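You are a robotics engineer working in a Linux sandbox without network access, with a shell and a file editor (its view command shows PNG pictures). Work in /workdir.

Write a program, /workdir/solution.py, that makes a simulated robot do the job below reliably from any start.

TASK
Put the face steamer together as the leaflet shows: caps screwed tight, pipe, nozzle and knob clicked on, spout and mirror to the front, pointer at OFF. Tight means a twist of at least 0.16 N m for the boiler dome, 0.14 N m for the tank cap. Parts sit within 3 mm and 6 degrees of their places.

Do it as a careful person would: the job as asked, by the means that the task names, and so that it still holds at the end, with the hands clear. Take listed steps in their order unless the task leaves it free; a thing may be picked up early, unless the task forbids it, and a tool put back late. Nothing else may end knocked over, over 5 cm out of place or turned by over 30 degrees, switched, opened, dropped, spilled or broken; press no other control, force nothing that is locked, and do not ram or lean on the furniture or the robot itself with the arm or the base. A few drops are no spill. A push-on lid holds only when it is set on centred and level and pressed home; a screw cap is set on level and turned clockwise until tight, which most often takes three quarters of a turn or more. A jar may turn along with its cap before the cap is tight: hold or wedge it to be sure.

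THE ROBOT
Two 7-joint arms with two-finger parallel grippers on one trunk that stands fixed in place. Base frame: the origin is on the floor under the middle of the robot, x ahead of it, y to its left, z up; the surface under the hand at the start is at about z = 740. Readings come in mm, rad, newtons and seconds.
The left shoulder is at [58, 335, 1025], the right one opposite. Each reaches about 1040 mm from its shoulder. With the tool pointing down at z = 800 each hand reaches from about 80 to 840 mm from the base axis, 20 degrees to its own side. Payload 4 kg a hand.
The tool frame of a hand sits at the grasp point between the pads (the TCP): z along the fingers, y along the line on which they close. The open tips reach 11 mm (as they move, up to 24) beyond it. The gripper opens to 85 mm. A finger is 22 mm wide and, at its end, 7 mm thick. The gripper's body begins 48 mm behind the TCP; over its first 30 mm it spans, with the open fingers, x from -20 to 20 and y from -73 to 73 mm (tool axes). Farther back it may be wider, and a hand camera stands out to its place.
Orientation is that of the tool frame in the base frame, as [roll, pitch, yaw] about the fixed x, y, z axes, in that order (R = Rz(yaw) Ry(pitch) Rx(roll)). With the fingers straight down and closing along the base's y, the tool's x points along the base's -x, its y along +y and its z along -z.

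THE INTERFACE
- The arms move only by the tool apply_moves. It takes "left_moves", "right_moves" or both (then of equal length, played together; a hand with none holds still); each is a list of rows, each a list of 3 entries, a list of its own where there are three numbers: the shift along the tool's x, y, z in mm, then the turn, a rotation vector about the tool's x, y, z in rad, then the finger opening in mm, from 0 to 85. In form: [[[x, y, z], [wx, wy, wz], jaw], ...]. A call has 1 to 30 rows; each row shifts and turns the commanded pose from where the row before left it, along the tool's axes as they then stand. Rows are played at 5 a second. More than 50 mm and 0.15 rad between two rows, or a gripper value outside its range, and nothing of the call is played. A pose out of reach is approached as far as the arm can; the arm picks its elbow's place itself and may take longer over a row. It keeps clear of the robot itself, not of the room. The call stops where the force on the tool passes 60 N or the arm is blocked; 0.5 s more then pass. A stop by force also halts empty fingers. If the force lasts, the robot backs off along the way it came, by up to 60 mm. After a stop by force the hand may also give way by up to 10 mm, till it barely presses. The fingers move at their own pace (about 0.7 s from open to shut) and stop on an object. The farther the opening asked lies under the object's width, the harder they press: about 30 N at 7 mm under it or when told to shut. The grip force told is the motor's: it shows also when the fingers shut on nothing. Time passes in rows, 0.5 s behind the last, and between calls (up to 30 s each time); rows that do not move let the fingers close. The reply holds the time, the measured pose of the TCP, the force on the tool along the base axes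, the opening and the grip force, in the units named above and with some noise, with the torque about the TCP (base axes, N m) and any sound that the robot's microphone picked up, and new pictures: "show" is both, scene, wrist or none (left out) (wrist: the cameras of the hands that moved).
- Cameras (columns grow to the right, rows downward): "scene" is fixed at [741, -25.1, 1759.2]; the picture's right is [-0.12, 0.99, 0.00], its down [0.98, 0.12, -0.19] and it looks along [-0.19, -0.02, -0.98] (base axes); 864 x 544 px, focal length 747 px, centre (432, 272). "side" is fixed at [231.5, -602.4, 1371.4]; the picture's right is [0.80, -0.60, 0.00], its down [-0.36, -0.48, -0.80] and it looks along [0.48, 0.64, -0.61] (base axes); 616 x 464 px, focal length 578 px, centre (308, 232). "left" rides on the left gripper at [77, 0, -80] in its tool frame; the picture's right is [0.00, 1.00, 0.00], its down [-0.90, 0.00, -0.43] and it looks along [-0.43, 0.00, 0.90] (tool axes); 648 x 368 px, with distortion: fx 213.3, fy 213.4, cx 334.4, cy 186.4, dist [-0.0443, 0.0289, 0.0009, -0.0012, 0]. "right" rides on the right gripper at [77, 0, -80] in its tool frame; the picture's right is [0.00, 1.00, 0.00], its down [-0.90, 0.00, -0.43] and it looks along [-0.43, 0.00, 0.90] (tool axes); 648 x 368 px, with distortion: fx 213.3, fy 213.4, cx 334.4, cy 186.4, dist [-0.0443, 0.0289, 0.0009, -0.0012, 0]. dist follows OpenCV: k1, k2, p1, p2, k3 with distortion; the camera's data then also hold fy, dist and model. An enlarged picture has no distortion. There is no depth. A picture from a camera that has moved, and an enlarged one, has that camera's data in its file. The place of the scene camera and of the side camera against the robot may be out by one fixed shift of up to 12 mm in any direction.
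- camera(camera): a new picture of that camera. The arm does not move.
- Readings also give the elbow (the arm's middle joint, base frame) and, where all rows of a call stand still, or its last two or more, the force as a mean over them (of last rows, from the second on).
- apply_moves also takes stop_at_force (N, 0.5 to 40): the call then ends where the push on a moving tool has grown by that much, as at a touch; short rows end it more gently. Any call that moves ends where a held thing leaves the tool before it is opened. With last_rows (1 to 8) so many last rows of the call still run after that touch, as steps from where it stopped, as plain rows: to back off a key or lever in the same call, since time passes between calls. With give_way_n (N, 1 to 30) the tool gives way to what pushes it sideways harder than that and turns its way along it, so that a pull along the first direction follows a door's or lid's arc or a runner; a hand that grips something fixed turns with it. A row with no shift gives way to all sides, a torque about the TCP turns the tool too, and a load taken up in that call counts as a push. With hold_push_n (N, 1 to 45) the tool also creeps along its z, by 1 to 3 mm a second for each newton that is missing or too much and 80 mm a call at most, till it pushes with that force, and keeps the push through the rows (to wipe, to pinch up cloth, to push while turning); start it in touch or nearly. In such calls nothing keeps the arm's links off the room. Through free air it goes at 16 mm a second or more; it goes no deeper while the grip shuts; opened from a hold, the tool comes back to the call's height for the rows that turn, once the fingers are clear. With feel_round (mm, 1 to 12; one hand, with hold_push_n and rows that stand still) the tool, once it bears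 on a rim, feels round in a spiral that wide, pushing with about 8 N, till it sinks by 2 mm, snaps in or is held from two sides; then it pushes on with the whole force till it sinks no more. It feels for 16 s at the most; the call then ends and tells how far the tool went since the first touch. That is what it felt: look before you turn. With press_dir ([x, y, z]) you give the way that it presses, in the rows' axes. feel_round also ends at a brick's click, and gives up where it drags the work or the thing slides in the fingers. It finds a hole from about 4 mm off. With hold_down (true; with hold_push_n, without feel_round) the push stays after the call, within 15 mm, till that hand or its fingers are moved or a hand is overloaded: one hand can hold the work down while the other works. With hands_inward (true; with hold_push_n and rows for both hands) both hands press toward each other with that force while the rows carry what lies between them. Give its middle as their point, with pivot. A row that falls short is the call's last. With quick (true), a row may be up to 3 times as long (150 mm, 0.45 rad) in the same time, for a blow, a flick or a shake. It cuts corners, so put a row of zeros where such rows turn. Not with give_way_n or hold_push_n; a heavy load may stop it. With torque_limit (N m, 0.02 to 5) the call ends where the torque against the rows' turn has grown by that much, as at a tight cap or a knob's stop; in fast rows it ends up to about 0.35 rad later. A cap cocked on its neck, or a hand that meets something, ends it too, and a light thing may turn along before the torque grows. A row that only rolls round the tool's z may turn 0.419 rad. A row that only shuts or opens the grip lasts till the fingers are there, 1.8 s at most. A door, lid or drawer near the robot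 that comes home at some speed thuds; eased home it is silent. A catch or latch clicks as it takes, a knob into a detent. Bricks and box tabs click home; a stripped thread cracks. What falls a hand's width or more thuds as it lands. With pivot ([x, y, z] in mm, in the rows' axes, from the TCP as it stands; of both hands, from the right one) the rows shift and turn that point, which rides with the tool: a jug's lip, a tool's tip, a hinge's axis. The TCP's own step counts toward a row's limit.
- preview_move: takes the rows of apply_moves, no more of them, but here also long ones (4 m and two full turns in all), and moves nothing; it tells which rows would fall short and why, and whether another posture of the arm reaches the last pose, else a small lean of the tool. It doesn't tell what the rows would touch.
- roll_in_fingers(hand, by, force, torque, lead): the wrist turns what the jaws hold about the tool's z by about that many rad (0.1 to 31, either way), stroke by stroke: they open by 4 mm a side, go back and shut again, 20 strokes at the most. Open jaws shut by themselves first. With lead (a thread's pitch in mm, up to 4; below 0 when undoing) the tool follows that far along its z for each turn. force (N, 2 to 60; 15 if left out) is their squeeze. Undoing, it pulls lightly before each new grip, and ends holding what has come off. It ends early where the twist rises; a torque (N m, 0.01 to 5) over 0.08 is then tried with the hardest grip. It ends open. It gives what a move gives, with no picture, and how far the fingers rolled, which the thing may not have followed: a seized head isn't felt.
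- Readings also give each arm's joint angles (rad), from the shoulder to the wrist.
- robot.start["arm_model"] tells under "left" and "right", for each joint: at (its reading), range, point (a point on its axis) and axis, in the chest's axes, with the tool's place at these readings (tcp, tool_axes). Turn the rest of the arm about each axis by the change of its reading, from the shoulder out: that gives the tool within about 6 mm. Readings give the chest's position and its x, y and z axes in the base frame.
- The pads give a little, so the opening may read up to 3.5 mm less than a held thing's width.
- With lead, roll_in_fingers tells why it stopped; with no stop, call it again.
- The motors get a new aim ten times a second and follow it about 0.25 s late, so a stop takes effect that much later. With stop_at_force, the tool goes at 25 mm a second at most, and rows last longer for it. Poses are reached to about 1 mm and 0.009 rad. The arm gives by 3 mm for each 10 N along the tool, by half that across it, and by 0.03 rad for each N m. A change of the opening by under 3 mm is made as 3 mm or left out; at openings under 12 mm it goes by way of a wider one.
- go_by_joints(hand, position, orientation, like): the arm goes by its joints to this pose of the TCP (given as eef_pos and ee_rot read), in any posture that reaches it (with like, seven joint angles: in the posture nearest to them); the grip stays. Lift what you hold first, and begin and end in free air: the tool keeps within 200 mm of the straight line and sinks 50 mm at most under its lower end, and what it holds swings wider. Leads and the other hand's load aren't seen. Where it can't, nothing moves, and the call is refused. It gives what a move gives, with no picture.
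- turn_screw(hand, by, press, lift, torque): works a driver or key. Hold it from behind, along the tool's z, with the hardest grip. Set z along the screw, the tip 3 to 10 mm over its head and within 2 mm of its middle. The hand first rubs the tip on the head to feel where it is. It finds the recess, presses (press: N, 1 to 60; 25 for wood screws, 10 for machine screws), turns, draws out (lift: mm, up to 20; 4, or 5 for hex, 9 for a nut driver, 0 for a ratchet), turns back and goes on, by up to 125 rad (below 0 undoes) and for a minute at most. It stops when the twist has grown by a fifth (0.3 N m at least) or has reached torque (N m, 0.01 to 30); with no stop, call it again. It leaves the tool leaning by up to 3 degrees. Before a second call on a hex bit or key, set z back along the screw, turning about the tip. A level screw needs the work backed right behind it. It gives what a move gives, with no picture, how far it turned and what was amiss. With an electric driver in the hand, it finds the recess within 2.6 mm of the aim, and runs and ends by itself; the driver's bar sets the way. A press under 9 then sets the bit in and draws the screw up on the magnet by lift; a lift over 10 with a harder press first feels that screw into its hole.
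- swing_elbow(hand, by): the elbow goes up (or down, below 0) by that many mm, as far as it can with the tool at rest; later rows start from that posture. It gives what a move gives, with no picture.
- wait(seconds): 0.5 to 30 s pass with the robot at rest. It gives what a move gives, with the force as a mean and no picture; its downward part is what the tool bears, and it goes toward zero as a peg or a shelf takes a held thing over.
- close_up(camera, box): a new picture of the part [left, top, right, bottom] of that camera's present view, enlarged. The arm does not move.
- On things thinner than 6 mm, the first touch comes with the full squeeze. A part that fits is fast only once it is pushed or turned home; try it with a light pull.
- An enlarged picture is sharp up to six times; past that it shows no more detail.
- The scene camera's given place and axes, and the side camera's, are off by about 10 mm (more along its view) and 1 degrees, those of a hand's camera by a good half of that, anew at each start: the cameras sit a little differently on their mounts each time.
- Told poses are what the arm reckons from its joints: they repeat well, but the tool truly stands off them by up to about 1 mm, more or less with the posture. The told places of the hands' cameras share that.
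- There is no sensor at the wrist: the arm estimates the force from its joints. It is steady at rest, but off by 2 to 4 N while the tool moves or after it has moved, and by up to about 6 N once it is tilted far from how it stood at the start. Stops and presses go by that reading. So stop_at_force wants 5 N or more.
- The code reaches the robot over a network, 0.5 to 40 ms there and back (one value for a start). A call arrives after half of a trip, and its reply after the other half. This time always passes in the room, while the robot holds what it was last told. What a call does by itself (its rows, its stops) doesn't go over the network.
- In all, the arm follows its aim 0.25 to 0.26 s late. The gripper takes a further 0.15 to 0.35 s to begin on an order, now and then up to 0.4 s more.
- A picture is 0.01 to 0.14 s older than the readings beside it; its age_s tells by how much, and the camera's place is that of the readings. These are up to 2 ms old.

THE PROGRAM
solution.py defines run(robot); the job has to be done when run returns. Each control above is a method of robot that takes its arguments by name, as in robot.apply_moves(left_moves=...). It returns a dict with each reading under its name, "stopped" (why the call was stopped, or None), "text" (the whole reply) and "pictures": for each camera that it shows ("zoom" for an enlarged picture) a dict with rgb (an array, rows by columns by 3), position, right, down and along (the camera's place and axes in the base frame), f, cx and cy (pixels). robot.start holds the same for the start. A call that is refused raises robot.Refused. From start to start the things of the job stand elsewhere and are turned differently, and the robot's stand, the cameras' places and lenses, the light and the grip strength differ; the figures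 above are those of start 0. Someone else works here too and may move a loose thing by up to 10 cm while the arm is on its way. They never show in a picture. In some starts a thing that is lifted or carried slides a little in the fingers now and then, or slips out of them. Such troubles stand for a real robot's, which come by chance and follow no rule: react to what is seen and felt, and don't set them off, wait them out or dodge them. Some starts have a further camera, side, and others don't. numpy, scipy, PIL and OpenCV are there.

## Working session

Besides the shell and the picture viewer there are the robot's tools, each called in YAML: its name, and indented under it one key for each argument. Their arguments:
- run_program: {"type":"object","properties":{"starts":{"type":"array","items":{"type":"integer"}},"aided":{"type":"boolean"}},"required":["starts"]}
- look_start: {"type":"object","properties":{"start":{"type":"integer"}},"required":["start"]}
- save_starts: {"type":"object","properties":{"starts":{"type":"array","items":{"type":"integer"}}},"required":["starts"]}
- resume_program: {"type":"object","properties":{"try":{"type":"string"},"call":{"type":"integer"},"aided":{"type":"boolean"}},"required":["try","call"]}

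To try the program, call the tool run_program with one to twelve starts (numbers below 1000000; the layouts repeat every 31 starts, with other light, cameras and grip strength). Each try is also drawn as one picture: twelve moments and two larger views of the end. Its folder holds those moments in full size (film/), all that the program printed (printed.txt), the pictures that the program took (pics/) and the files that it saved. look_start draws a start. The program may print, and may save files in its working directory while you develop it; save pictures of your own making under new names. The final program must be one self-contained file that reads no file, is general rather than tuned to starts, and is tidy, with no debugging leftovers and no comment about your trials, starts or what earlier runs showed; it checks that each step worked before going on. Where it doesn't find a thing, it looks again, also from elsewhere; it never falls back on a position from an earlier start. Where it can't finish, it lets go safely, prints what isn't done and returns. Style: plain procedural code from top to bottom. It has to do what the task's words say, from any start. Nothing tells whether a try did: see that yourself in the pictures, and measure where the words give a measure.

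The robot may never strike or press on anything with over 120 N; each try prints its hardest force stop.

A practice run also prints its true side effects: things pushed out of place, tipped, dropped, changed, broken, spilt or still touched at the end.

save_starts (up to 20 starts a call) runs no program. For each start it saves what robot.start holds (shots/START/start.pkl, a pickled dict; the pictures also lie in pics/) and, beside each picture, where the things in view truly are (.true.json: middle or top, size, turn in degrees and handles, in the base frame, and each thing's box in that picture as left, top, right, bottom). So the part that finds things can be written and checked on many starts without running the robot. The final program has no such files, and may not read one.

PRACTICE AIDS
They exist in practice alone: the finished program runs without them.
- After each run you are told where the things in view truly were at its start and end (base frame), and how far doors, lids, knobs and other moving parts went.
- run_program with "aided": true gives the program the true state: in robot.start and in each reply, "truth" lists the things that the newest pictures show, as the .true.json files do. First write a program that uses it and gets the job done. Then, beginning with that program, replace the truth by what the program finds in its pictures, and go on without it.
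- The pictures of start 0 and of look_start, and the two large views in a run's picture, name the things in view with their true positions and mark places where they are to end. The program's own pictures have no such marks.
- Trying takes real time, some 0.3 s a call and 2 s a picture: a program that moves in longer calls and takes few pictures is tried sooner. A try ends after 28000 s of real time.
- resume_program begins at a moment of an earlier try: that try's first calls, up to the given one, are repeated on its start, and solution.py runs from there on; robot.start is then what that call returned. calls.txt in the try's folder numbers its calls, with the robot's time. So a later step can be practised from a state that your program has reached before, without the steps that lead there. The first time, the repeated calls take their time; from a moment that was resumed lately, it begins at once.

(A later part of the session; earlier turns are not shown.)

View /workdir/dev/t3.png

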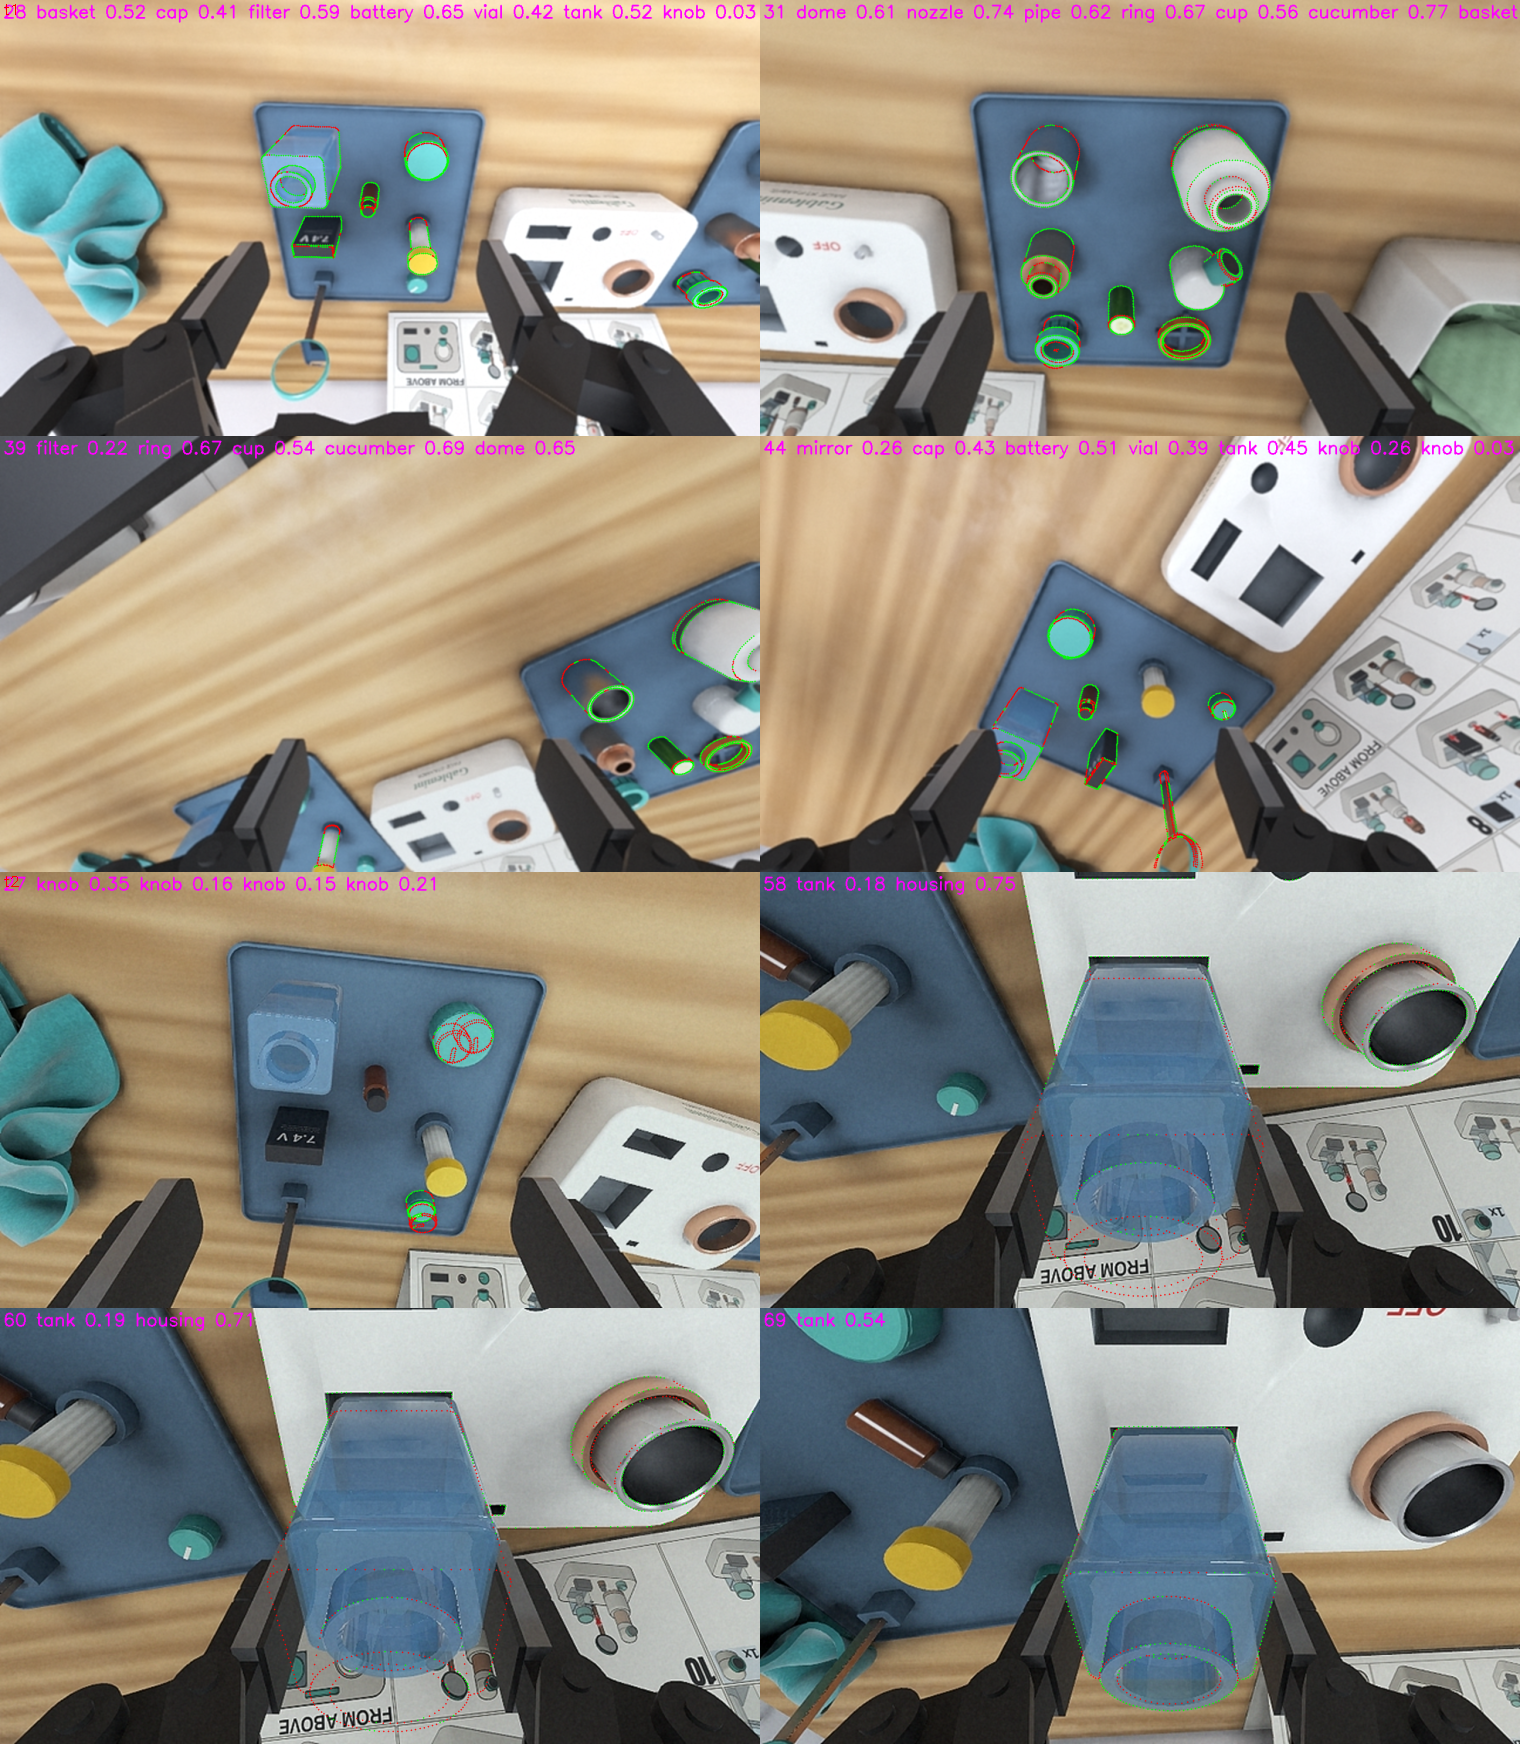

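```bash
cd /workdir; wc -l src/*.py; cat dev/build.py; ls runs | tail
```

```text
   69 src/a_head.py
   81 src/b_shapes.py
   94 src/c_kit.py
  200 src/d_vision.py
  223 src/e_arms.py
  247 src/f_looking.py
  404 src/g_job.py
   64 src/z_debug.py
 1382 total
import sys,glob,re,pickle
# build.py [final] | [debug [run_dir part]]
parts=sorted(glob.glob('/workdir/src/[a-y]_*.py')); s=''.join(open(p).read() for p in parts)
if sys.argv[1:2]==['final']:
    s=''.join(l for l in s.splitlines(True) if not l.rstrip().endswith('#D'))
else:
    res=None
    if len(sys.argv)>2:
        res=pickle.load(open(sys.argv[2]+'/log.pkl','rb'))['states'][sys.argv[3]]; print('resume at call',pickle.loads(res)['calls'])
    am=pickle.load(open('/workdir/shots/0/start.pkl','rb'))['arm_model']
    s+='\nRESUME=%r\nARM_MODEL=%r\n'%(res,am)+open('/workdir/src/z_debug.py').read()
open('/workdir/solution.py','w').write(s); compile(s,'s','exec'); print(len(s.splitlines()),'lines')
009_start2
009_start3
009_start4
009_start5
009_start6
009_start7
009_start8
010_start0
011_start0
011_start1
```

```bash
cd /workdir; cat src/a_head.py src/b_shapes.py src/c_kit.py
```

```text
"""Assemble the face steamer in the order of its leaflet.

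Lengths are in mm and angles in degrees. Poses are 4 x 4 matrices; a part's frame stands in
the middle of its foot with z up. Things are located by fitting the edges of their shapes
to camera pictures.
"""
from types import SimpleNamespace as Record

import cv2
import numpy as np
from scipy.optimize import least_squares
from scipy.spatial.transform import Rotation

inverse = np.linalg.inv
norm = np.linalg.norm


# ------------------------------------------------------------------------------------ poses

def shift(x=0.0, y=0.0, z=0.0):
    pose = np.eye(4)
    pose[:3, 3] = x, y, z
    return pose


def turn(axis, angle):
    pose = np.eye(4)
    pose[:3, :3] = Rotation.from_euler(axis, angle, degrees=True).as_matrix()
    return pose


def nudge(step):
    """The pose(s) for step(s) made of a shift and a rotation vector."""
    step = np.asarray(step, float)
    pose = np.zeros(step.shape[:-1] + (4, 4))
    pose[..., :3, :3] = Rotation.from_rotvec(np.radians(step[..., 3:])).as_matrix()
    pose[..., :3, 3] = step[..., :3]
    pose[..., 3, 3] = 1
    return pose


def step_of(pose):
    return np.r_[pose[:3, 3], np.degrees(Rotation.from_matrix(pose[:3, :3]).as_rotvec())]


def place(pose, points):
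    return points @ np.swapaxes(pose[..., :3, :3], -1, -2) + pose[..., None, :3, 3]


def unit(vectors):
    return vectors / np.maximum(norm(vectors, axis=-1, keepdims=True), 1e-9)


def wrap(angle):
    return (angle + 180) % 360 - 180


def yaw_of(pose):
    return np.degrees(np.arctan2(pose[1, 0], pose[0, 0]))


def tilt_of(pose):
    return np.degrees(np.arccos(np.clip(pose[2, 2], -1, 1)))


def gap(a, b):
    """The horizontal distance between two poses."""
    return norm(a[:2, 3] - b[:2, 3])


# ----------------------------------------------------------------------------------- shapes

# Log red / green, log blue / green and log brightness against the picture, then their spreads.
COLOURS = dict(
    teal=(-1.3, 0, 0, 0.35, 0.25, 3), orange=(1.15, -1, -0.5, 0.35, 0.45, 3), yellow=(0.35, -2, 0, 0.3, 0.6, 3),
    white=(0, 0, 0.9, 0.22, 0.22, 0.7), pale=(0, -0.4, 0.9, 0.25, 0.25, 0.8), black=(-0.1, 0.2, -1.6, 0.3, 0.25, 0.7),
    brown=(0.75, -0.15, -1.4, 0.45, 0.3, 0.8), green=(-0.85, -0.7, -1.8, 0.35, 0.4, 0.9),
    copper=(0.4, -0.2, -0.6, 0.5, 0.35, 1.5), steel=(-0.05, 0.1, 0, 0.3, 0.25, 3),
    glass=(-0.75, 0.55, 0, 0.25, 0.22, 0.8), blue=(-0.45, 0.42, -0.4, 0.25, 0.22, 2),
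    shiny=(0, 0, 0, 0.8, 0.9, 3))


def solid(colour, profile, core=(0, 0), sides=48, pose=np.eye(4), spacing=2.0):
    """Sweep a profile of (radius, height) points round a rectangular core.

    The result holds the faces, coloured spots on them, and samples of every edge with the
    normals on its two sides.
    """
    angle = (np.arange(sides) + 0.5) * 2 * np.pi / sides
    around = np.c_[np.cos(angle), np.sin(angle)] / np.cos(np.pi / sides)
    rings = np.array([np.c_[(around * r + np.sign(around) * core) * (r > 0), np.full(sides, z)]
                      for r, z in profile])
    rings = place(pose, rings)
    after = np.roll(rings, -1, axis=1)
    faces = np.stack([rings[:-1], after[:-1], after[1:], rings[1:]], axis=2)
    normals = unit(np.cross(faces[:, :, 2] - faces[:, :, 0], faces[:, :, 3] - faces[:, :, 1]))
    padded = np.concatenate([0 * normals[:1], normals, 0 * normals[:1]])
    start, end, one, other = (np.concatenate(pair).reshape(-1, 3) for pair in (
        (rings, rings[:-1]), (after, rings[1:]),
        (padded[:-1], normals), (padded[1:], np.roll(normals, 1, axis=1))))
    length = norm(end - start, axis=1)
    count = np.ceil(length / spacing - 0.05).astype(int)
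    edge = np.repeat(np.arange(len(count)), count)
    along = np.concatenate([(np.arange(n) + 0.5) / n for n in count if n])
    area = norm(np.cross(faces[:, :, 2] - faces[:, :, 0], faces[:, :, 3] - faces[:, :, 1]), axis=2)
    faces, normals, random = faces.reshape(-1, 4, 3), normals.reshape(-1, 3), np.random.default_rng(0)
    face = random.choice(area.size, int(area.sum() / 6 / spacing ** 2) + 1, p=area.ravel() / area.sum())
    return dict(faces=faces, normals=normals,
                spots=np.einsum('ij,ijk->ik', random.dirichlet(np.ones(4) / 2, len(face)), faces[face]),
                spot_normals=normals[face], spot_colours=np.full(len(face), colour),
                points=start[edge] + along[:, None] * (end - start)[edge],
                tangents=unit(end - start)[edge], one=one[edge], other=other[edge],
                lengths=(length / np.maximum(count, 1))[edge])


def block(colour, size, pose=np.eye(4), spacing=2.0):
    x, y, z = size
    return solid(colour, [(0, 0), (0.5, 0), (0.5, z), (0, z)], (x / 2 - 0.5, y / 2 - 0.5), 4, pose, spacing)


def patch(colour, size, pose):
    """A flat rectangle, or a disc if one length is given."""
    if len(size) == 1:
        return solid(colour, [(size[0] / 2, 0), (0, 0)], pose=pose)
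    return solid(colour, [(0.5, 0), (0, 0)], (size[0] / 2 - 0.5, size[1] / 2 - 0.5), 4, pose)


def joined(*solids):
    return {key: np.concatenate([s[key] for s in solids]) for key in solids[0]}


def moved(shape, pose):
    places = {key: place(pose, shape[key]) for key in ('faces', 'spots', 'points')}
    directions = {key: shape[key] @ pose[:3, :3].T for key in ('normals', 'spot_normals', 'tangents', 'one', 'other')}
    return {**shape, **places, **directions}


def hidden(points, eye, shape):
    """Which points the shape hides from the eye; all are given in the shape's frame."""
    corners = shape['faces'] - eye
    facing = np.einsum('ij,ij->i', shape['normals'], corners[:, 0])
    front = facing < 0
    corners, rays = corners[front], points - eye
    sides = np.cross(corners, np.roll(corners, -1, axis=1))
    inside = np.ones((len(points), len(corners)), bool)
    for k in range(4):
        inside &= rays @ sides[:, k].T <= 1e-6
    hit = facing[front] / np.minimum(rays @ shape['normals'][front].T, -1e-9)
    return (inside & (hit < 1 - 0.8 / norm(rays, axis=1)[:, None])).any(axis=1)


# ---------------------------------------------------------------------------------- the kit

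def rounded(r, z, dr, dz):
    """Profile points of a quarter ellipse from (r, z) to (r - dr, z + dz)."""
    return [(r - dr + dr * np.cos(a), z + dz * np.sin(a)) for a in np.linspace(0, np.pi / 2, 6)]


TABLE, TRAY_FLOOR, DECK = 740, 4, 52
TANK_AT, BOILER_AT, KNOB_AT = shift(55, 22), shift(-52, 15), shift(-58, -50)
VIAL_AT, BATTERY_AT, MIRROR_AT = shift(0, -46), shift(60, -46), shift(2, 60)
SPOUT = shift(z=24.8) @ turn('x', 72)
DISC = shift(z=125) @ turn('x', 90)

TRAY = solid('blue', [(14, 0), (14, 12), (10, 12), (10, TRAY_FLOOR), (0, TRAY_FLOOR)], (106, 131), 16, spacing=6)
HOUSING = joined(
    solid('white', [(22.4, 0)] + rounded(22.4, DECK - 4, 4, 4) + [(0, DECK)], (82.6, 52.6), 32, spacing=4),
    solid('copper', [(25.4, DECK), (25.4, 63.5), (21.6, 63.5), (21.6, 26)], pose=BOILER_AT),
    solid('steel', [(4, DECK), (4, 61), (3, 62), (0, 62)], sides=16, pose=KNOB_AT),
    *[patch('black', size, at @ shift(z=DECK)) for size, at in (
        ((52.8, 52.8), TANK_AT), ((46.8, 18.8), BATTERY_AT), ((10.6, 6.6), MIRROR_AT), ((20.4,), VIAL_AT))])
SHAPES = dict(
    tank=joined(solid('glass', [(0, 0), (2.7, 0), (5.3, 2.6), (5.3, 80), (0, 80)], (20.3, 20.3), 16),
                solid('glass', [(16.8, 80), (16.8, 92), (12.6, 92), (12.6, 80)])),
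    cup=solid('steel', [(0, 0), (18.8, 0), (20.85, 2), (20.85, 55.9), (17.95, 55.3), (17.95, 4)]),
    filter=joined(solid('white', [(0, 0), (9, 0), (11, 2), (11, 61)]),
                  solid('yellow', [(0, 61), (15.4, 61), (15.4, 71), (0, 71)])),
    ring=solid('orange', [(22.1, 0), (25.5, 0), (25.5, 8.1), (22.2, 8.1), (21.6, 7.5), (21.6, 0.5), (22.1, 0)]),
    basket=solid('teal', [(0, 0), (15.7, 0), (17.2, 1.5), (17.2, 20.5), (21, 20.5), (21, 30.9), (15.6, 30.9),
                          (14.1, 29.5), (14.1, 4)]),
    cucumber=joined(solid('green', [(0, 0), (11.6, 0), (11.6, 38.7), (10.5, 40)]), patch('pale', [21], shift(z=40))),
    cap=solid('teal', [(0, 0), (22.2, 0), (22.2, 26.5), (20.7, 28), (0, 28)]),
    dome=joined(solid('white', [(0, 0), (30, 0), (30, 56), (27, 62.8), (15.4, 62.8), (15.4, 77.5), (13.9, 79),
                                (10.85, 79), (10.85, 59)]), solid('copper', [(30.2, 3.4), (30.2, 10.9)])),
    knob=joined(solid('teal', [(0, 0.5), (14, 0.5), (14, 15.6), (12.5, 17.1), (0, 17.1)]),
                patch('white', (12.5, 2.9), shift(6.1, 0, 17.85))),
    vial=joined(solid('brown', [(0, 0), (8.7, 0), (9.7, 1), (9.7, 33.8), (7.4, 35.4)]),
                solid('black', [(7.4, 35.4), (7.4, 47), (6.4, 48), (0, 48)])),
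    battery=solid('black', [(0, 0), (0.1, 0), (1.5, 1.5), (1.5, 54.8), (0.3, 56), (0, 56)], (21.2, 7.35), 16),
    pipe=solid('copper', [(0, 0), (19.8, 0), (19.8, 39.9), (12.9, 39.9), (12.9, 52.5), (11.4, 54), (8.85, 54),
                          (8.85, 20)]),
    nozzle=joined(solid('white', [(0, 0), (21, 0)] + rounded(21, 33.8, 13.2, 9.3) + [(0, 43.1)]),
                  solid('teal', [(10.9, 12), (13.9, 37.9), (12.9, 38.9), (10.5, 38.9)], pose=SPOUT),
                  patch('black', [21], SPOUT @ shift(z=38.9))),
    mirror=joined(block('shiny', (9.5, 5.6, 97)), patch('shiny', [51.8], DISC @ shift(z=4.4)),
                  solid('teal', [(0, -5), (28, -5), (29, -4), (29, 3.3), (28, 4.3), (25.9, 4.3)], pose=DISC)))


def kit_part(seat, entry, width, zone, symmetry=0, spins=range(0, 360, 10), **special):
    """What the robot needs to know about a part besides its shape.

    seat      its place on the housing
    entry     how far above that place it can first touch its seat
    width     its width between the pads, and zone the heights at which they may touch it
    symmetry  the turn after which it is the same again (0: round)
    spins     the turns of the tool against the part at which it can be gripped
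    leans     the angles from the vertical at which the tool can take it
    offset    how far from its axis it is gripped
    squeeze   how far under its width the jaws are told to close
    play      how far it may slide and turn in the fingers
    stands    its height over the tray
    likeness  the least score of a true sighting
    finish    whether it is only set in, dropped on, screwed or snapped
    rests     how far above its place it may come to rest before that
    press     the opening of the fingers that press it home, and the height at which they touch it
    """
    usual = dict(leans=(0, 8, 15, 22, 30, -12, -22), offset=0, squeeze=8, play=(2, 0.3, 3.5, 0.4, 4, 0.5),
                 stands=0, likeness=0.2, finish='set', rests=0, press=None)
    return Record(seat=seat, entry=entry, width=width, zone=zone, symmetry=symmetry, spins=np.array(spins),
                  **{**usual, **special})


# In the order of the leaflet. The housing's front is its -y side, and OFF lies along its x.
PARTS = dict(
    cup=kit_part(BOILER_AT @ shift(z=26), 37.5, 41.8, (40, 56), likeness=0.26),
    tank=kit_part(TANK_AT @ shift(z=32), 20, 51.6, (52, 80), 90, (0, 90, 180, 270), likeness=0.15),
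    filter=kit_part(TANK_AT @ shift(z=63.5), 60.5, 31, (61.7, 71)),
    ring=kit_part(BOILER_AT @ shift(z=64), 18, 6.4, (2.8, 8), leans=(0,), offset=23, squeeze=6.4,
                  play=(1.5, 1, 1.5, 5, 5, 0.5), stands=7.5, finish='drop', rests=15.7, press=(45, 8.1)),
    basket=kit_part(BOILER_AT @ shift(z=61.7), 20.5, 42, (21.3, 31), likeness=0.25),
    cucumber=kit_part(BOILER_AT @ shift(z=66), 27, 24, (28.5, 38.5), squeeze=2),
    dome=kit_part(BOILER_AT @ shift(z=52.7), 53.5, 60, (32, 56), finish='screw', rests=4.5),
    cap=kit_part(TANK_AT @ shift(z=112), 23, 44.6, (6, 26), likeness=0.25, finish='screw', rests=4.5),
    knob=kit_part(KNOB_AT @ shift(z=52.2), 10, 28, (3.5, 16), 360, play=(2, 0.3, 3, 0.4, 4, 4), likeness=0.18,
                  finish='snap', rests=3, press=(0, 17.8)),
    vial=kit_part(VIAL_AT @ shift(z=32), 20, 19.6, (22, 34), likeness=0.15),
    battery=kit_part(BATTERY_AT @ shift(z=26), 26, 45.6, (32, 55), 180, (90, 270)),
    pipe=kit_part(BOILER_AT @ shift(z=115.8), 16, 39.8, (14, 40), likeness=0.17, finish='snap', rests=6,
                  press=(29, 39.9)),
    nozzle=kit_part(BOILER_AT @ shift(z=155.8), 14, 42, (10, 34), 360,
                    [side + aside for side in (90, 270) for aside in range(-24, 25, 8)],
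                    play=(2, 0.3, 3, 0.4, 4, 4), finish='snap', rests=6, press=(0, 43.1)),
    mirror=kit_part(MIRROR_AT @ shift(z=26), 26, 58, (113, 137), 360, (90, 270), play=(2, 0.3, 3, 2, 3, 1.5),
                    likeness=0.17))
```

```bash
cd /workdir; cat src/d_vision.py src/e_arms.py
```

```text
# --------------------------------------------------------------------------------- pictures

def make_view(picture, mount=np.eye(4)):
    """Prepare a picture for fitting. mount corrects the camera's told pose."""
    u, _, vt = np.linalg.svd(np.c_[picture['right'], picture['down'], picture['along']])
    told = shift(*picture['position'])
    told[:3, :3] = u @ vt
    light = cv2.GaussianBlur((picture['rgb'].astype(np.float32) / 255) ** 2.2, (0, 0), 0.9)
    level = (cv2.GaussianBlur(light.mean(axis=2), (0, 0), 5)[..., None] + 0.004) ** 0.7
    gx, gy = (cv2.Sobel(light, -1, dx, 1 - dx, scale=0.125) / level for dx in (1, 0))
    tensor = np.dstack([(gx * gx).sum(2), (gx * gy).sum(2), (gy * gy).sum(2)])
    energy = tensor[..., 0] + tensor[..., 2]
    floor = max(0.018 ** 2, 6 * np.median(energy))
    lines = np.dstack([tensor[..., 0] - tensor[..., 2], 2 * tensor[..., 1]]) / (energy + floor)[..., None]
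    red, green, blue = np.log(light + 0.01).transpose(2, 0, 1)
    brightness = (red + green + blue) / 3
    hues = np.dstack([red - green, blue - green, brightness - np.median(brightness)])
    return Record(told=told, pose=told @ mount, f=picture['f'], hues=hues, tensor=tensor, floor=floor,
                  centre=np.array([picture['cx'], picture['cy']]) - 0.5, lines=lines.astype(np.float32),
                  size=np.array(light.shape[1::-1]), margin=-4, blurred={}, blockers=[])


def project(view, pose, points):
    """Pixels of points given in the frame(s) pose."""
    seen = place(inverse(view.pose) @ pose, points)
    return seen[..., :2] / np.maximum(seen[..., 2:], 1) * view.f + view.centre


def sample(image, pixels):
    flat = pixels.reshape(-1, pixels.shape[-2], 2).astype(np.float32)
    values = cv2.remap(image, flat, None, cv2.INTER_LINEAR, borderMode=cv2.BORDER_CONSTANT)
    return values.reshape(pixels.shape[:-1] + (-1,))


def in_sight(view, shape, pose, points, others):
    """Which of a thing's points lie in the picture and are not hidden."""
    seen = (abs(project(view, pose, points) - view.size / 2) < view.size / 2 + view.margin).all(axis=1)
    for blocker, frame in [(shape, pose)] + view.blockers + list(others):
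        back = inverse(frame)
        seen[seen] = ~hidden(place(back @ pose, points[seen]), (back @ view.pose)[:3, 3], blocker)
    return seen


def thinned(indices, most):
    return indices if len(indices) <= most else np.random.default_rng(0).choice(indices, most, replace=False)


def outline(view, shape, pose, others=(), most=900):
    """Samples of the creases and contours of a thing that the view shows."""
    to_eye = (inverse(pose) @ view.pose)[:3, 3] - shape['points']
    one, other = (np.einsum('ij,ij->i', shape[side], to_eye) for side in ('one', 'other'))
    crease = 1 - np.einsum('ij,ij->i', shape['one'], shape['other'])
    contour = one * other <= 0
    chosen = thinned(np.flatnonzero((contour | (crease > 0.2)) & ((one > 0) | (other > 0))), most)
    chosen = chosen[in_sight(view, shape, pose, shape['points'][chosen], others)]
    points = shape['points'][chosen]
    run = project(view, pose, points + 0.1 * shape['tangents'][chosen]) - project(view, pose, points)
    weights = norm(run, axis=1) * 10 * shape['lengths'][chosen] * np.where(contour, 1, 0.6 * crease)[chosen]
    return Record(index=chosen, points=points, normals=unit(run[:, ::-1] * [1, -1]), weights=weights)


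def edge_scores(view, edges, poses, blur):
    """For each pose, the share of the outline that lies on picture edges of its direction."""
    if len(edges.points) < 5:
        return np.zeros(poses.shape[:-2])
    if blur not in view.blurred:
        view.blurred[blur] = cv2.GaussianBlur(view.lines, (0, 0), blur) * max(1, blur / 2)
    nx, ny = edges.normals.T
    seen = sample(view.blurred[blur], project(view, poses, edges.points))
    match = np.clip(seen[..., 0] * (nx * nx - ny * ny) + seen[..., 1] * 2 * nx * ny, -0.3, 1)
    return match @ edges.weights / edges.weights.sum()


def colour_scores(view, shape, pose, poses, others=(), most=400):
    """For each of the poses near pose, the share of the surface that has its colour."""
    facing = np.einsum('ij,ij->i', shape['spot_normals'], unit((inverse(pose) @ view.pose)[:3, 3] - shape['spots']))
    chosen = thinned(np.flatnonzero(facing > 0.15), most)
    chosen = chosen[in_sight(view, shape, pose, shape['spots'][chosen], others)]
    if len(chosen) < 5:
        return np.zeros(poses.shape[:-2])
    hues, scores = sample(view.hues, project(view, poses, shape['spots'][chosen])), 1
    for colour in np.unique(shape['spot_colours'][chosen]):
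        weights = facing[chosen] * (shape['spot_colours'][chosen] == colour) / facing[chosen].sum()
        match = np.exp(-0.5 * (((hues - COLOURS[colour][:3]) / COLOURS[colour][3:]) ** 2).sum(axis=-1))
        scores = scores * (match @ weights / weights.sum() + 0.01) ** weights.sum()
    return scores


def match_edges(view, edges, pose, reach):
    """The picture edge next to each outline sample, within reach pixels, and its strength."""
    pixels = project(view, pose, edges.points)
    offsets = np.arange(-reach - 1, reach + 1.01, 0.5)
    tensor = sample(view.tensor, pixels[:, None] + offsets[:, None] * edges.normals[:, None])
    nx, ny = edges.normals.T[..., None]
    across = tensor[..., 0] * nx * nx + 2 * tensor[..., 1] * nx * ny + tensor[..., 2] * ny * ny
    power = np.maximum(across - 3 * (tensor[..., 0] + tensor[..., 2] - across), 0)
    before, here, after = np.sqrt(across[:, :-4]), np.sqrt(across[:, 2:-2]), np.sqrt(across[:, 4:])
    peak = (across[:, 2:-2] >= across[:, 1:-3]) & (across[:, 2:-2] >= across[:, 3:-1])
    strength = peak * power[:, 2:-2] / (power[:, 2:-2] + view.floor)
    pick = np.arange(len(pixels)), (strength * np.exp(-(offsets[2:-2] / reach) ** 2)).argmax(axis=1)
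    bend = np.minimum(before[pick] - 2 * here[pick] + after[pick], -1e-9)
    offset = offsets[2:-2][pick[1]] + np.clip(0.5 * (before[pick] - after[pick]) / bend, -0.7, 0.7)
    return pixels + offset[:, None] * edges.normals, strength[pick]


def refine(views, shape, pose_of, step, spread, others):
    """Move a thing by Gauss-Newton steps until its outline lies on the pictures' edges."""
    probes = np.vstack([np.zeros(6), 0.01 * np.eye(6)])
    for reach in (6, 4, 3, 2, 2, 2):
        if reach in (6, 3):
            outlines = [outline(view, shape, pose_of(step), others) for view in views]
        poses = pose_of(step + probes)
        hessian, gradient, matched, total = np.diag(spread ** -2.0), -step / spread ** 2, 0, 0
        for view, edges in zip(views, outlines):
            if len(edges.points) < 5:
                continue
            found, strength = match_edges(view, edges, poses[0], reach)
            errors = ((found - project(view, poses, edges.points)) * edges.normals).sum(axis=2)
            slopes = (errors[0] - errors[1:]) / 0.01
            weights = edges.weights * strength / (1 + (errors[0] / (0.35 * reach)) ** 2)
            hessian = hessian + slopes * weights @ slopes.T / 15
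            gradient = gradient + slopes * weights @ errors[0] / 15
            matched, total = matched + weights.sum(), total + edges.weights.sum()
        step = step + np.linalg.solve(hessian, gradient)
    return step, matched / max(total, 200)


def fit(views, shape, pose, spread, frame=None, others=(), tries=5):
    """The pose that best explains the views, and the share of the outline it explains.

    spread tells how far the thing may be off pose, as a step in the axes of frame.
    """
    frame = pose if frame is None else frame
    spread, rest = np.maximum(spread, 1e-3), inverse(frame) @ pose

    def pose_of(step):
        return frame @ nudge(step) @ rest

    starts = [np.zeros(6)]
    edges = outline(views[0], shape, pose, others, 220)
    if tries and len(edges.points) >= 5:
        steps = np.random.default_rng(0).uniform(-2.2, 2.2, (3000, 6)) * spread
        poses = pose_of(steps)
        scores, pixels = edge_scores(views[0], edges, poses, 3), project(views[0], poses, edges.points[::8])
        for _ in range(tries):
            best = scores.argmax()
            starts.append(steps[best])
            scores[np.abs(pixels - pixels[best]).max(axis=(1, 2)) < 7] = -1
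    results = [refine(views, shape, pose_of, step, spread, others) for step in starts]
    step, quality = max(results, key=lambda r: r[1] - 0.004 * ((r[0] / spread) ** 2).sum())
    return pose_of(step), quality


def best_yaw(view, shape, pose, others=()):
    """The thing turned about its axis so that it looks most like the picture."""
    poses = [pose @ turn('z', yaw) for yaw in range(0, 360, 10)]
    return max(poses, key=lambda p: edge_scores(view, outline(view, shape, p, others), p, 2)
               + colour_scores(view, shape, p, p, others))


def search(view, shape, rests, middle, reach, ground, slack=1.0, count=4):
    """Look for a thing that rests in one of the given poses on the ground around middle.

    Returns (score, pose) of the best few places, best first.
    """
    size = np.ptp(shape['points'], axis=0)[:2].max()
    distance = norm(view.pose[:3, 3] - [middle[0], middle[1], TABLE])
    pitch = max(size / 12, 3)
    cells = int(0.2 * distance / pitch)
    offsets = np.mgrid[-cells:cells + 1, -cells:cells + 1, :1].reshape(3, -1).T * pitch
    moves = nudge(np.c_[offsets, 0 * offsets])
    tiles = int(np.ceil(reach / pitch / (2 * cells + 1) - 0.5))
    blur = int(np.clip(0.6 * pitch * view.f / distance, 2, 12))
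    whole = Record(**{**vars(view), 'margin': np.inf, 'blockers': []})
    scores, poses = [], []
    for x, y in np.mgrid[-tiles:tiles + 1, -tiles:tiles + 1].reshape(2, -1).T * (2 * cells + 1) * pitch + middle:
        for rest in rests:
            pose = shift(x, y, TABLE + 2) @ rest
            if (abs(project(view, pose, np.zeros((1, 3))) - view.size / 2) > view.size / 2 + 0.2 * view.f).any():
                break
            trials = moves @ pose
            scores.append(edge_scores(view, outline(whole, shape, pose, most=110), trials, blur)
                          * colour_scores(whole, shape, pose, trials, most=70))
            poses.append(trials)
    if not scores:
        return []
    scores, poses = np.concatenate(scores), np.concatenate(poses)
    scores[norm(poses[:, :2, 3] - middle, axis=1) > reach] = -1
    found = []
    for _ in range(count):
        pose = poses[scores.argmax()]
        near = norm(poses[:, :2, 3] - pose[:2, 3], axis=1) < size / 2
        scores[near & (poses[:, :3, 0] @ pose[:3, 0] > 0.7)] = -1
        pose = shift(z=ground(pose) - TABLE - 2) @ pose
        spread = [0.7 * pitch, 0.7 * pitch, slack, slack / 10, slack / 10, 7 * (len(rests) > 1)]
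        pose, quality = fit([view], shape, pose, spread, shift(*pose[:3, 3]), tries=2)
        found.append((quality * colour_scores(view, shape, pose, pose), pose))
    return sorted(found, key=lambda entry: -entry[0])


# --------------------------------------------------------------------------------- the arms

DOWN = np.diag([-1.0, 1, -1, 1])
job = Record()


def call(control, **arguments):
    reply = getattr(job.robot, control)(**arguments)
    job.readings.update(reply)
    job.clicks += any(line.startswith('heard') and ('snap' in line or 'click' in line)
                      for line in reply['text'].splitlines())
    debug_reply(control, reply)  #D
    return reply


def tool_pose(arm):
    return shift(*job.readings[arm.name + '_eef_pos']) @ turn('xyz', np.degrees(job.readings[arm.name + '_ee_rot']))


def grip_width(arm):
    return job.readings[arm.name + '_grip_width']


def make_arm(name, side):
    start = job.robot.start
    model, picture = start['arm_model'][name], start['pictures'][name]
    shoulder, elbow, wrist = np.array(model['point'])[[1, 3, 5]]
    arm = Record(name=name, side=side, opening=85, held=None, grasp=None, mount=np.eye(4), parked=False, failed=[],
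                 shoulder=start['chest position'] + shoulder @ start['chest axes'],
                 span=norm(elbow - shoulder) + norm(wrist - elbow), hand=norm(model['tcp'] - wrist))
    arm.lens = make_view(picture)
    arm.eye = inverse(tool_pose(arm)) @ arm.lens.told
    return arm


def spare_reach(arm, tools):
    """By how much the arm could stretch farther than these poses ask."""
    return arm.span - norm(tools[..., :3, 3] - arm.hand * tools[..., :3, 2] - arm.shoulder, axis=-1)


def winding(arm, tools):
    """How far the last joint is from the end of its range that it works near."""
    along, across = tools[..., :3, 2], tools[..., :3, 1]
    hinge = np.cross(unit(tools[..., :3, 3] - arm.hand * along - arm.shoulder) - [0, 0, 0.4], along)
    angle = np.arctan2((np.cross(across, hinge) * along).sum(-1), (across * hinge).sum(-1))
    return (arm.side * np.degrees(angle) + 70) % 360 - 70


def tip_reach(opening):
    """How far the fingertips stand beyond the tool's origin."""
    return np.sqrt(57.15 ** 2 - (opening / 2 - 4.9) ** 2) - 32


def hand_points(opening):
    """Points on the outside of the fingers, the gripper's body and the camera."""
    points = []
    for back in (0, 8, 16, 24, 32, 40, 50, 60, 70, 85):
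        outer = min(opening / 2 + np.interp(back, [0, 8, 30, 85], [7, 12, 12, 57]), 60 + 0.15 * opening)
        half = np.interp(back, [0, 8, 35, 50], [9, 11, 11, 20])
        points += [(x, side * y, tip_reach(opening) - back) for x in (-half, 0, half) for side in (-1, 1)
                   for y in np.linspace(opening / 2 + 1, outer, 2 + (back > 35))]
    points += [(45 * np.cos(a), 45 * np.sin(a), z) for a in np.arange(0, 6.2, 0.35) for z in (-80, -120)]
    points += [(x, y, z) for x, z in ((58, -82), (72, -74), (86, -68), (100, -66), (110, -85)) for y in range(-27, 28, 9)]
    return np.array(points)


def finger_shape(opening):
    """A rough shape of the fingers, for telling what they hide from the camera."""
    end = tip_reach(opening)
    return joined(*[block('black', size, shift(0, side * (opening / 2 + y), z), spacing=30) for side in (-1, 1)
                    for size, y, z in (((23, 8, 40), 4.3, end - 39.5), ((26, 20, 52), 12, end - 60),
                                       ((40, 45, 30), 25, -70))])


def between(arm, start, goal, pitch, degrees):
    """Evenly spaced poses from start to goal that do not wind the last joint past its end."""
    def split(tool):
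        yaw = np.degrees(np.arctan2(-tool[0, 1], tool[1, 1]))
        return yaw, turn('z', -yaw) @ shift(*-tool[:3, 3]) @ tool

    (yaw, tilt), (last_yaw, last_tilt) = split(start), split(goal)
    unwound = arm.side * (winding(arm, goal) - winding(arm, start))
    swing, lean = unwound + wrap(last_yaw - yaw - unwound), step_of(last_tilt @ inverse(tilt))
    way = goal[:3, 3] - start[:3, 3]
    count = int(max(norm(way) / pitch, (abs(swing) + norm(lean)) / degrees)) + 1
    return np.array([shift(*start[:3, 3] + s * way) @ turn('z', yaw + s * swing) @ nudge(s * lean) @ tilt
                     for s in np.linspace(0, 1, count + 1)])


def rows_through(arm, poses):
    steps = [step_of(inverse(a) @ b) for a, b in zip([tool_pose(arm), *poses], poses)]
    return [[step[:3].tolist(), np.radians(step[3:]).tolist(), float(arm.opening)] for step in steps]


def play(arm, poses, **options):
    """Take the tool through the poses, one to a row. Returns the last reply."""
    rows = rows_through(arm, poses)
    for first in range(0, len(rows), 30):
        reply = call('apply_moves', **{arm.name + '_moves': rows[first:first + 30]}, **options)
        if reply['stopped']:
            break
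    return reply


def move(arm, goal, pitch=20, still=2, **options):
    """A straight move, followed by rows in which the arm comes to rest."""
    return play(arm, [*between(arm, tool_pose(arm), goal, pitch, 6)[1:]] + [goal] * still, **options)


def set_opening(arm, opening):
    arm.opening = np.clip(opening, 0, 85)
    return play(arm, [tool_pose(arm)])


# ------------------------------------------------------------------------ keeping clear

MAP_CORNER, MAP_SIZE = np.array([100, -750]), np.array([900, 1500])


def fitted_poses():
    return {name: job.housing @ seat for name, seat in job.fitted.items()}


def things(without=None):
    """Shape and pose of all that is known to stand on the table."""
    parts = [(SHAPES[name], pose) for name, pose in {**job.loose, **fitted_poses()}.items() if name != without]
    return [(HOUSING, job.housing)] + [(TRAY, tray) for tray in job.trays] + parts


def height_maps(without, margins):
    """The height of the things on the table, grown sideways by each of the margins."""
    faces = np.concatenate([place(pose, shape['faces'][shape['normals'] @ pose[2, :3] > 0.05])
                            for shape, pose in things(without)])
    heights, tops = np.full(MAP_SIZE, TABLE, np.float32), faces[:, :, 2].max(axis=1)
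    corners = np.round(faces[:, :, 1::-1] - MAP_CORNER[::-1]).astype(np.int32)
    for k in np.argsort(tops):
        cv2.fillConvexPoly(heights, corners[k], float(tops[k]))
    discs = [cv2.getStructuringElement(cv2.MORPH_ELLIPSE, (2 * m + 1, 2 * m + 1)) for m in margins]
    return [cv2.dilate(heights, disc) for disc in discs]


def depth_in(heights, tools, points):
    """How deep the points, carried by each of the tool poses, dip into a height map."""
    points = place(tools, points)
    cells = np.clip(np.round(points[..., :2] - MAP_CORNER).astype(int), 0, MAP_SIZE - 1)
    return (heights[cells[..., 0], cells[..., 1]] - points[..., 2]).max(axis=-1)


def tray_under(pose):
    for tray in job.trays:
        if (abs((inverse(tray) @ pose)[:2, 3]) < [118, 143]).all():
            return tray


def ground(pose):
    return TABLE if tray_under(pose) is None else TABLE + TRAY_FLOOR


def route(arm, goal):
    """Tool poses up from where it is, over all that is in the way, and down to the goal."""
    body = hand_points(arm.opening)
    if arm.held:
        body = np.vstack([body, place(inverse(arm.grasp), SHAPES[arm.held]['points'][::7])])
    heights, = height_maps(arm.held, [13])
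    start, routes = tool_pose(arm), []
    for bow in (0, 30, -30, 70, 130, 200):
        path = between(arm, start, goal, 9, 2.5)
        inward = unit(arm.shoulder[:2] - path[:, :2, 3])
        path[:, :2, 3] += inward * bow * np.sin(np.linspace(0, np.pi, len(path)))[:, None]
        needed = path[:, 2, 3] + np.maximum(depth_in(heights, path, body) + 12, 0)
        needed = np.minimum(np.maximum.accumulate(needed), np.maximum.accumulate(needed[::-1])[::-1])
        run = np.r_[0, np.cumsum(norm(np.diff(path[:, :2, 3], axis=0), axis=1))]
        path[:, 2, 3] = (needed - 0.8 * abs(run[:, None] - run)).max(axis=1)
        short = max(0, 4 - spare_reach(arm, path).min())
        routes.append((50 * short + abs(bow) + path[:, 2, 3].max() / 2, path))
        if not short:
            break
    path = min(routes, key=lambda entry: entry[0])[1]
    corners = [start, path[0], *path[:-1:3], path[-1], path[-1], goal]
    return [pose for a, b in zip(corners, corners[1:]) for pose in between(arm, a, b, 42, 8)[1:]] + [goal] * 2


def travel(arm, goal):
    """Go to the goal by a free route, with the other arm out of the way. Tells if it arrived."""
    for other in job.arms:
        if other is not arm and not other.parked:
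            park(other)
    arm.parked = False
    stopped = play(arm, route(arm, goal))['stopped']
    miss = step_of(inverse(goal) @ tool_pose(arm))
    debug_miss(arm, miss)  #D
    return not stopped and norm(miss[:3]) < 5 and norm(miss[3:]) < 2.5


def over(tool, opening, height):
    """The tool raised, if need be, until its lowest point is at that height."""
    return shift(z=max(0, height - place(tool, hand_points(opening))[:, 2].min())) @ tool


def parking_pose(arm):
    return shift(350, arm.side * 380, TABLE + 260) @ turn('z', arm.side * 50) @ DOWN


def park(arm):
    play(arm, route(arm, parking_pose(arm)))
    arm.parked = True


def unwind(arm):
    """Bring the arm to its parking pose in the posture that the planning counts on."""
    pose = parking_pose(arm)
    for lift in (0, 60):
        try:
            call('go_by_joints', hand=arm.name, position=(pose[:3, 3] + [0, 0, lift]).tolist(),
                 orientation=Rotation.from_matrix(pose[:3, :3]).as_euler('xyz').tolist(),
                 like=[-0.3, 0.1, -0.3, 1.9, 0.1, 1.1, 2.3])
            break
        except job.robot.Refused:
            continue
    set_opening(arm, 85)
    arm.parked = True
```

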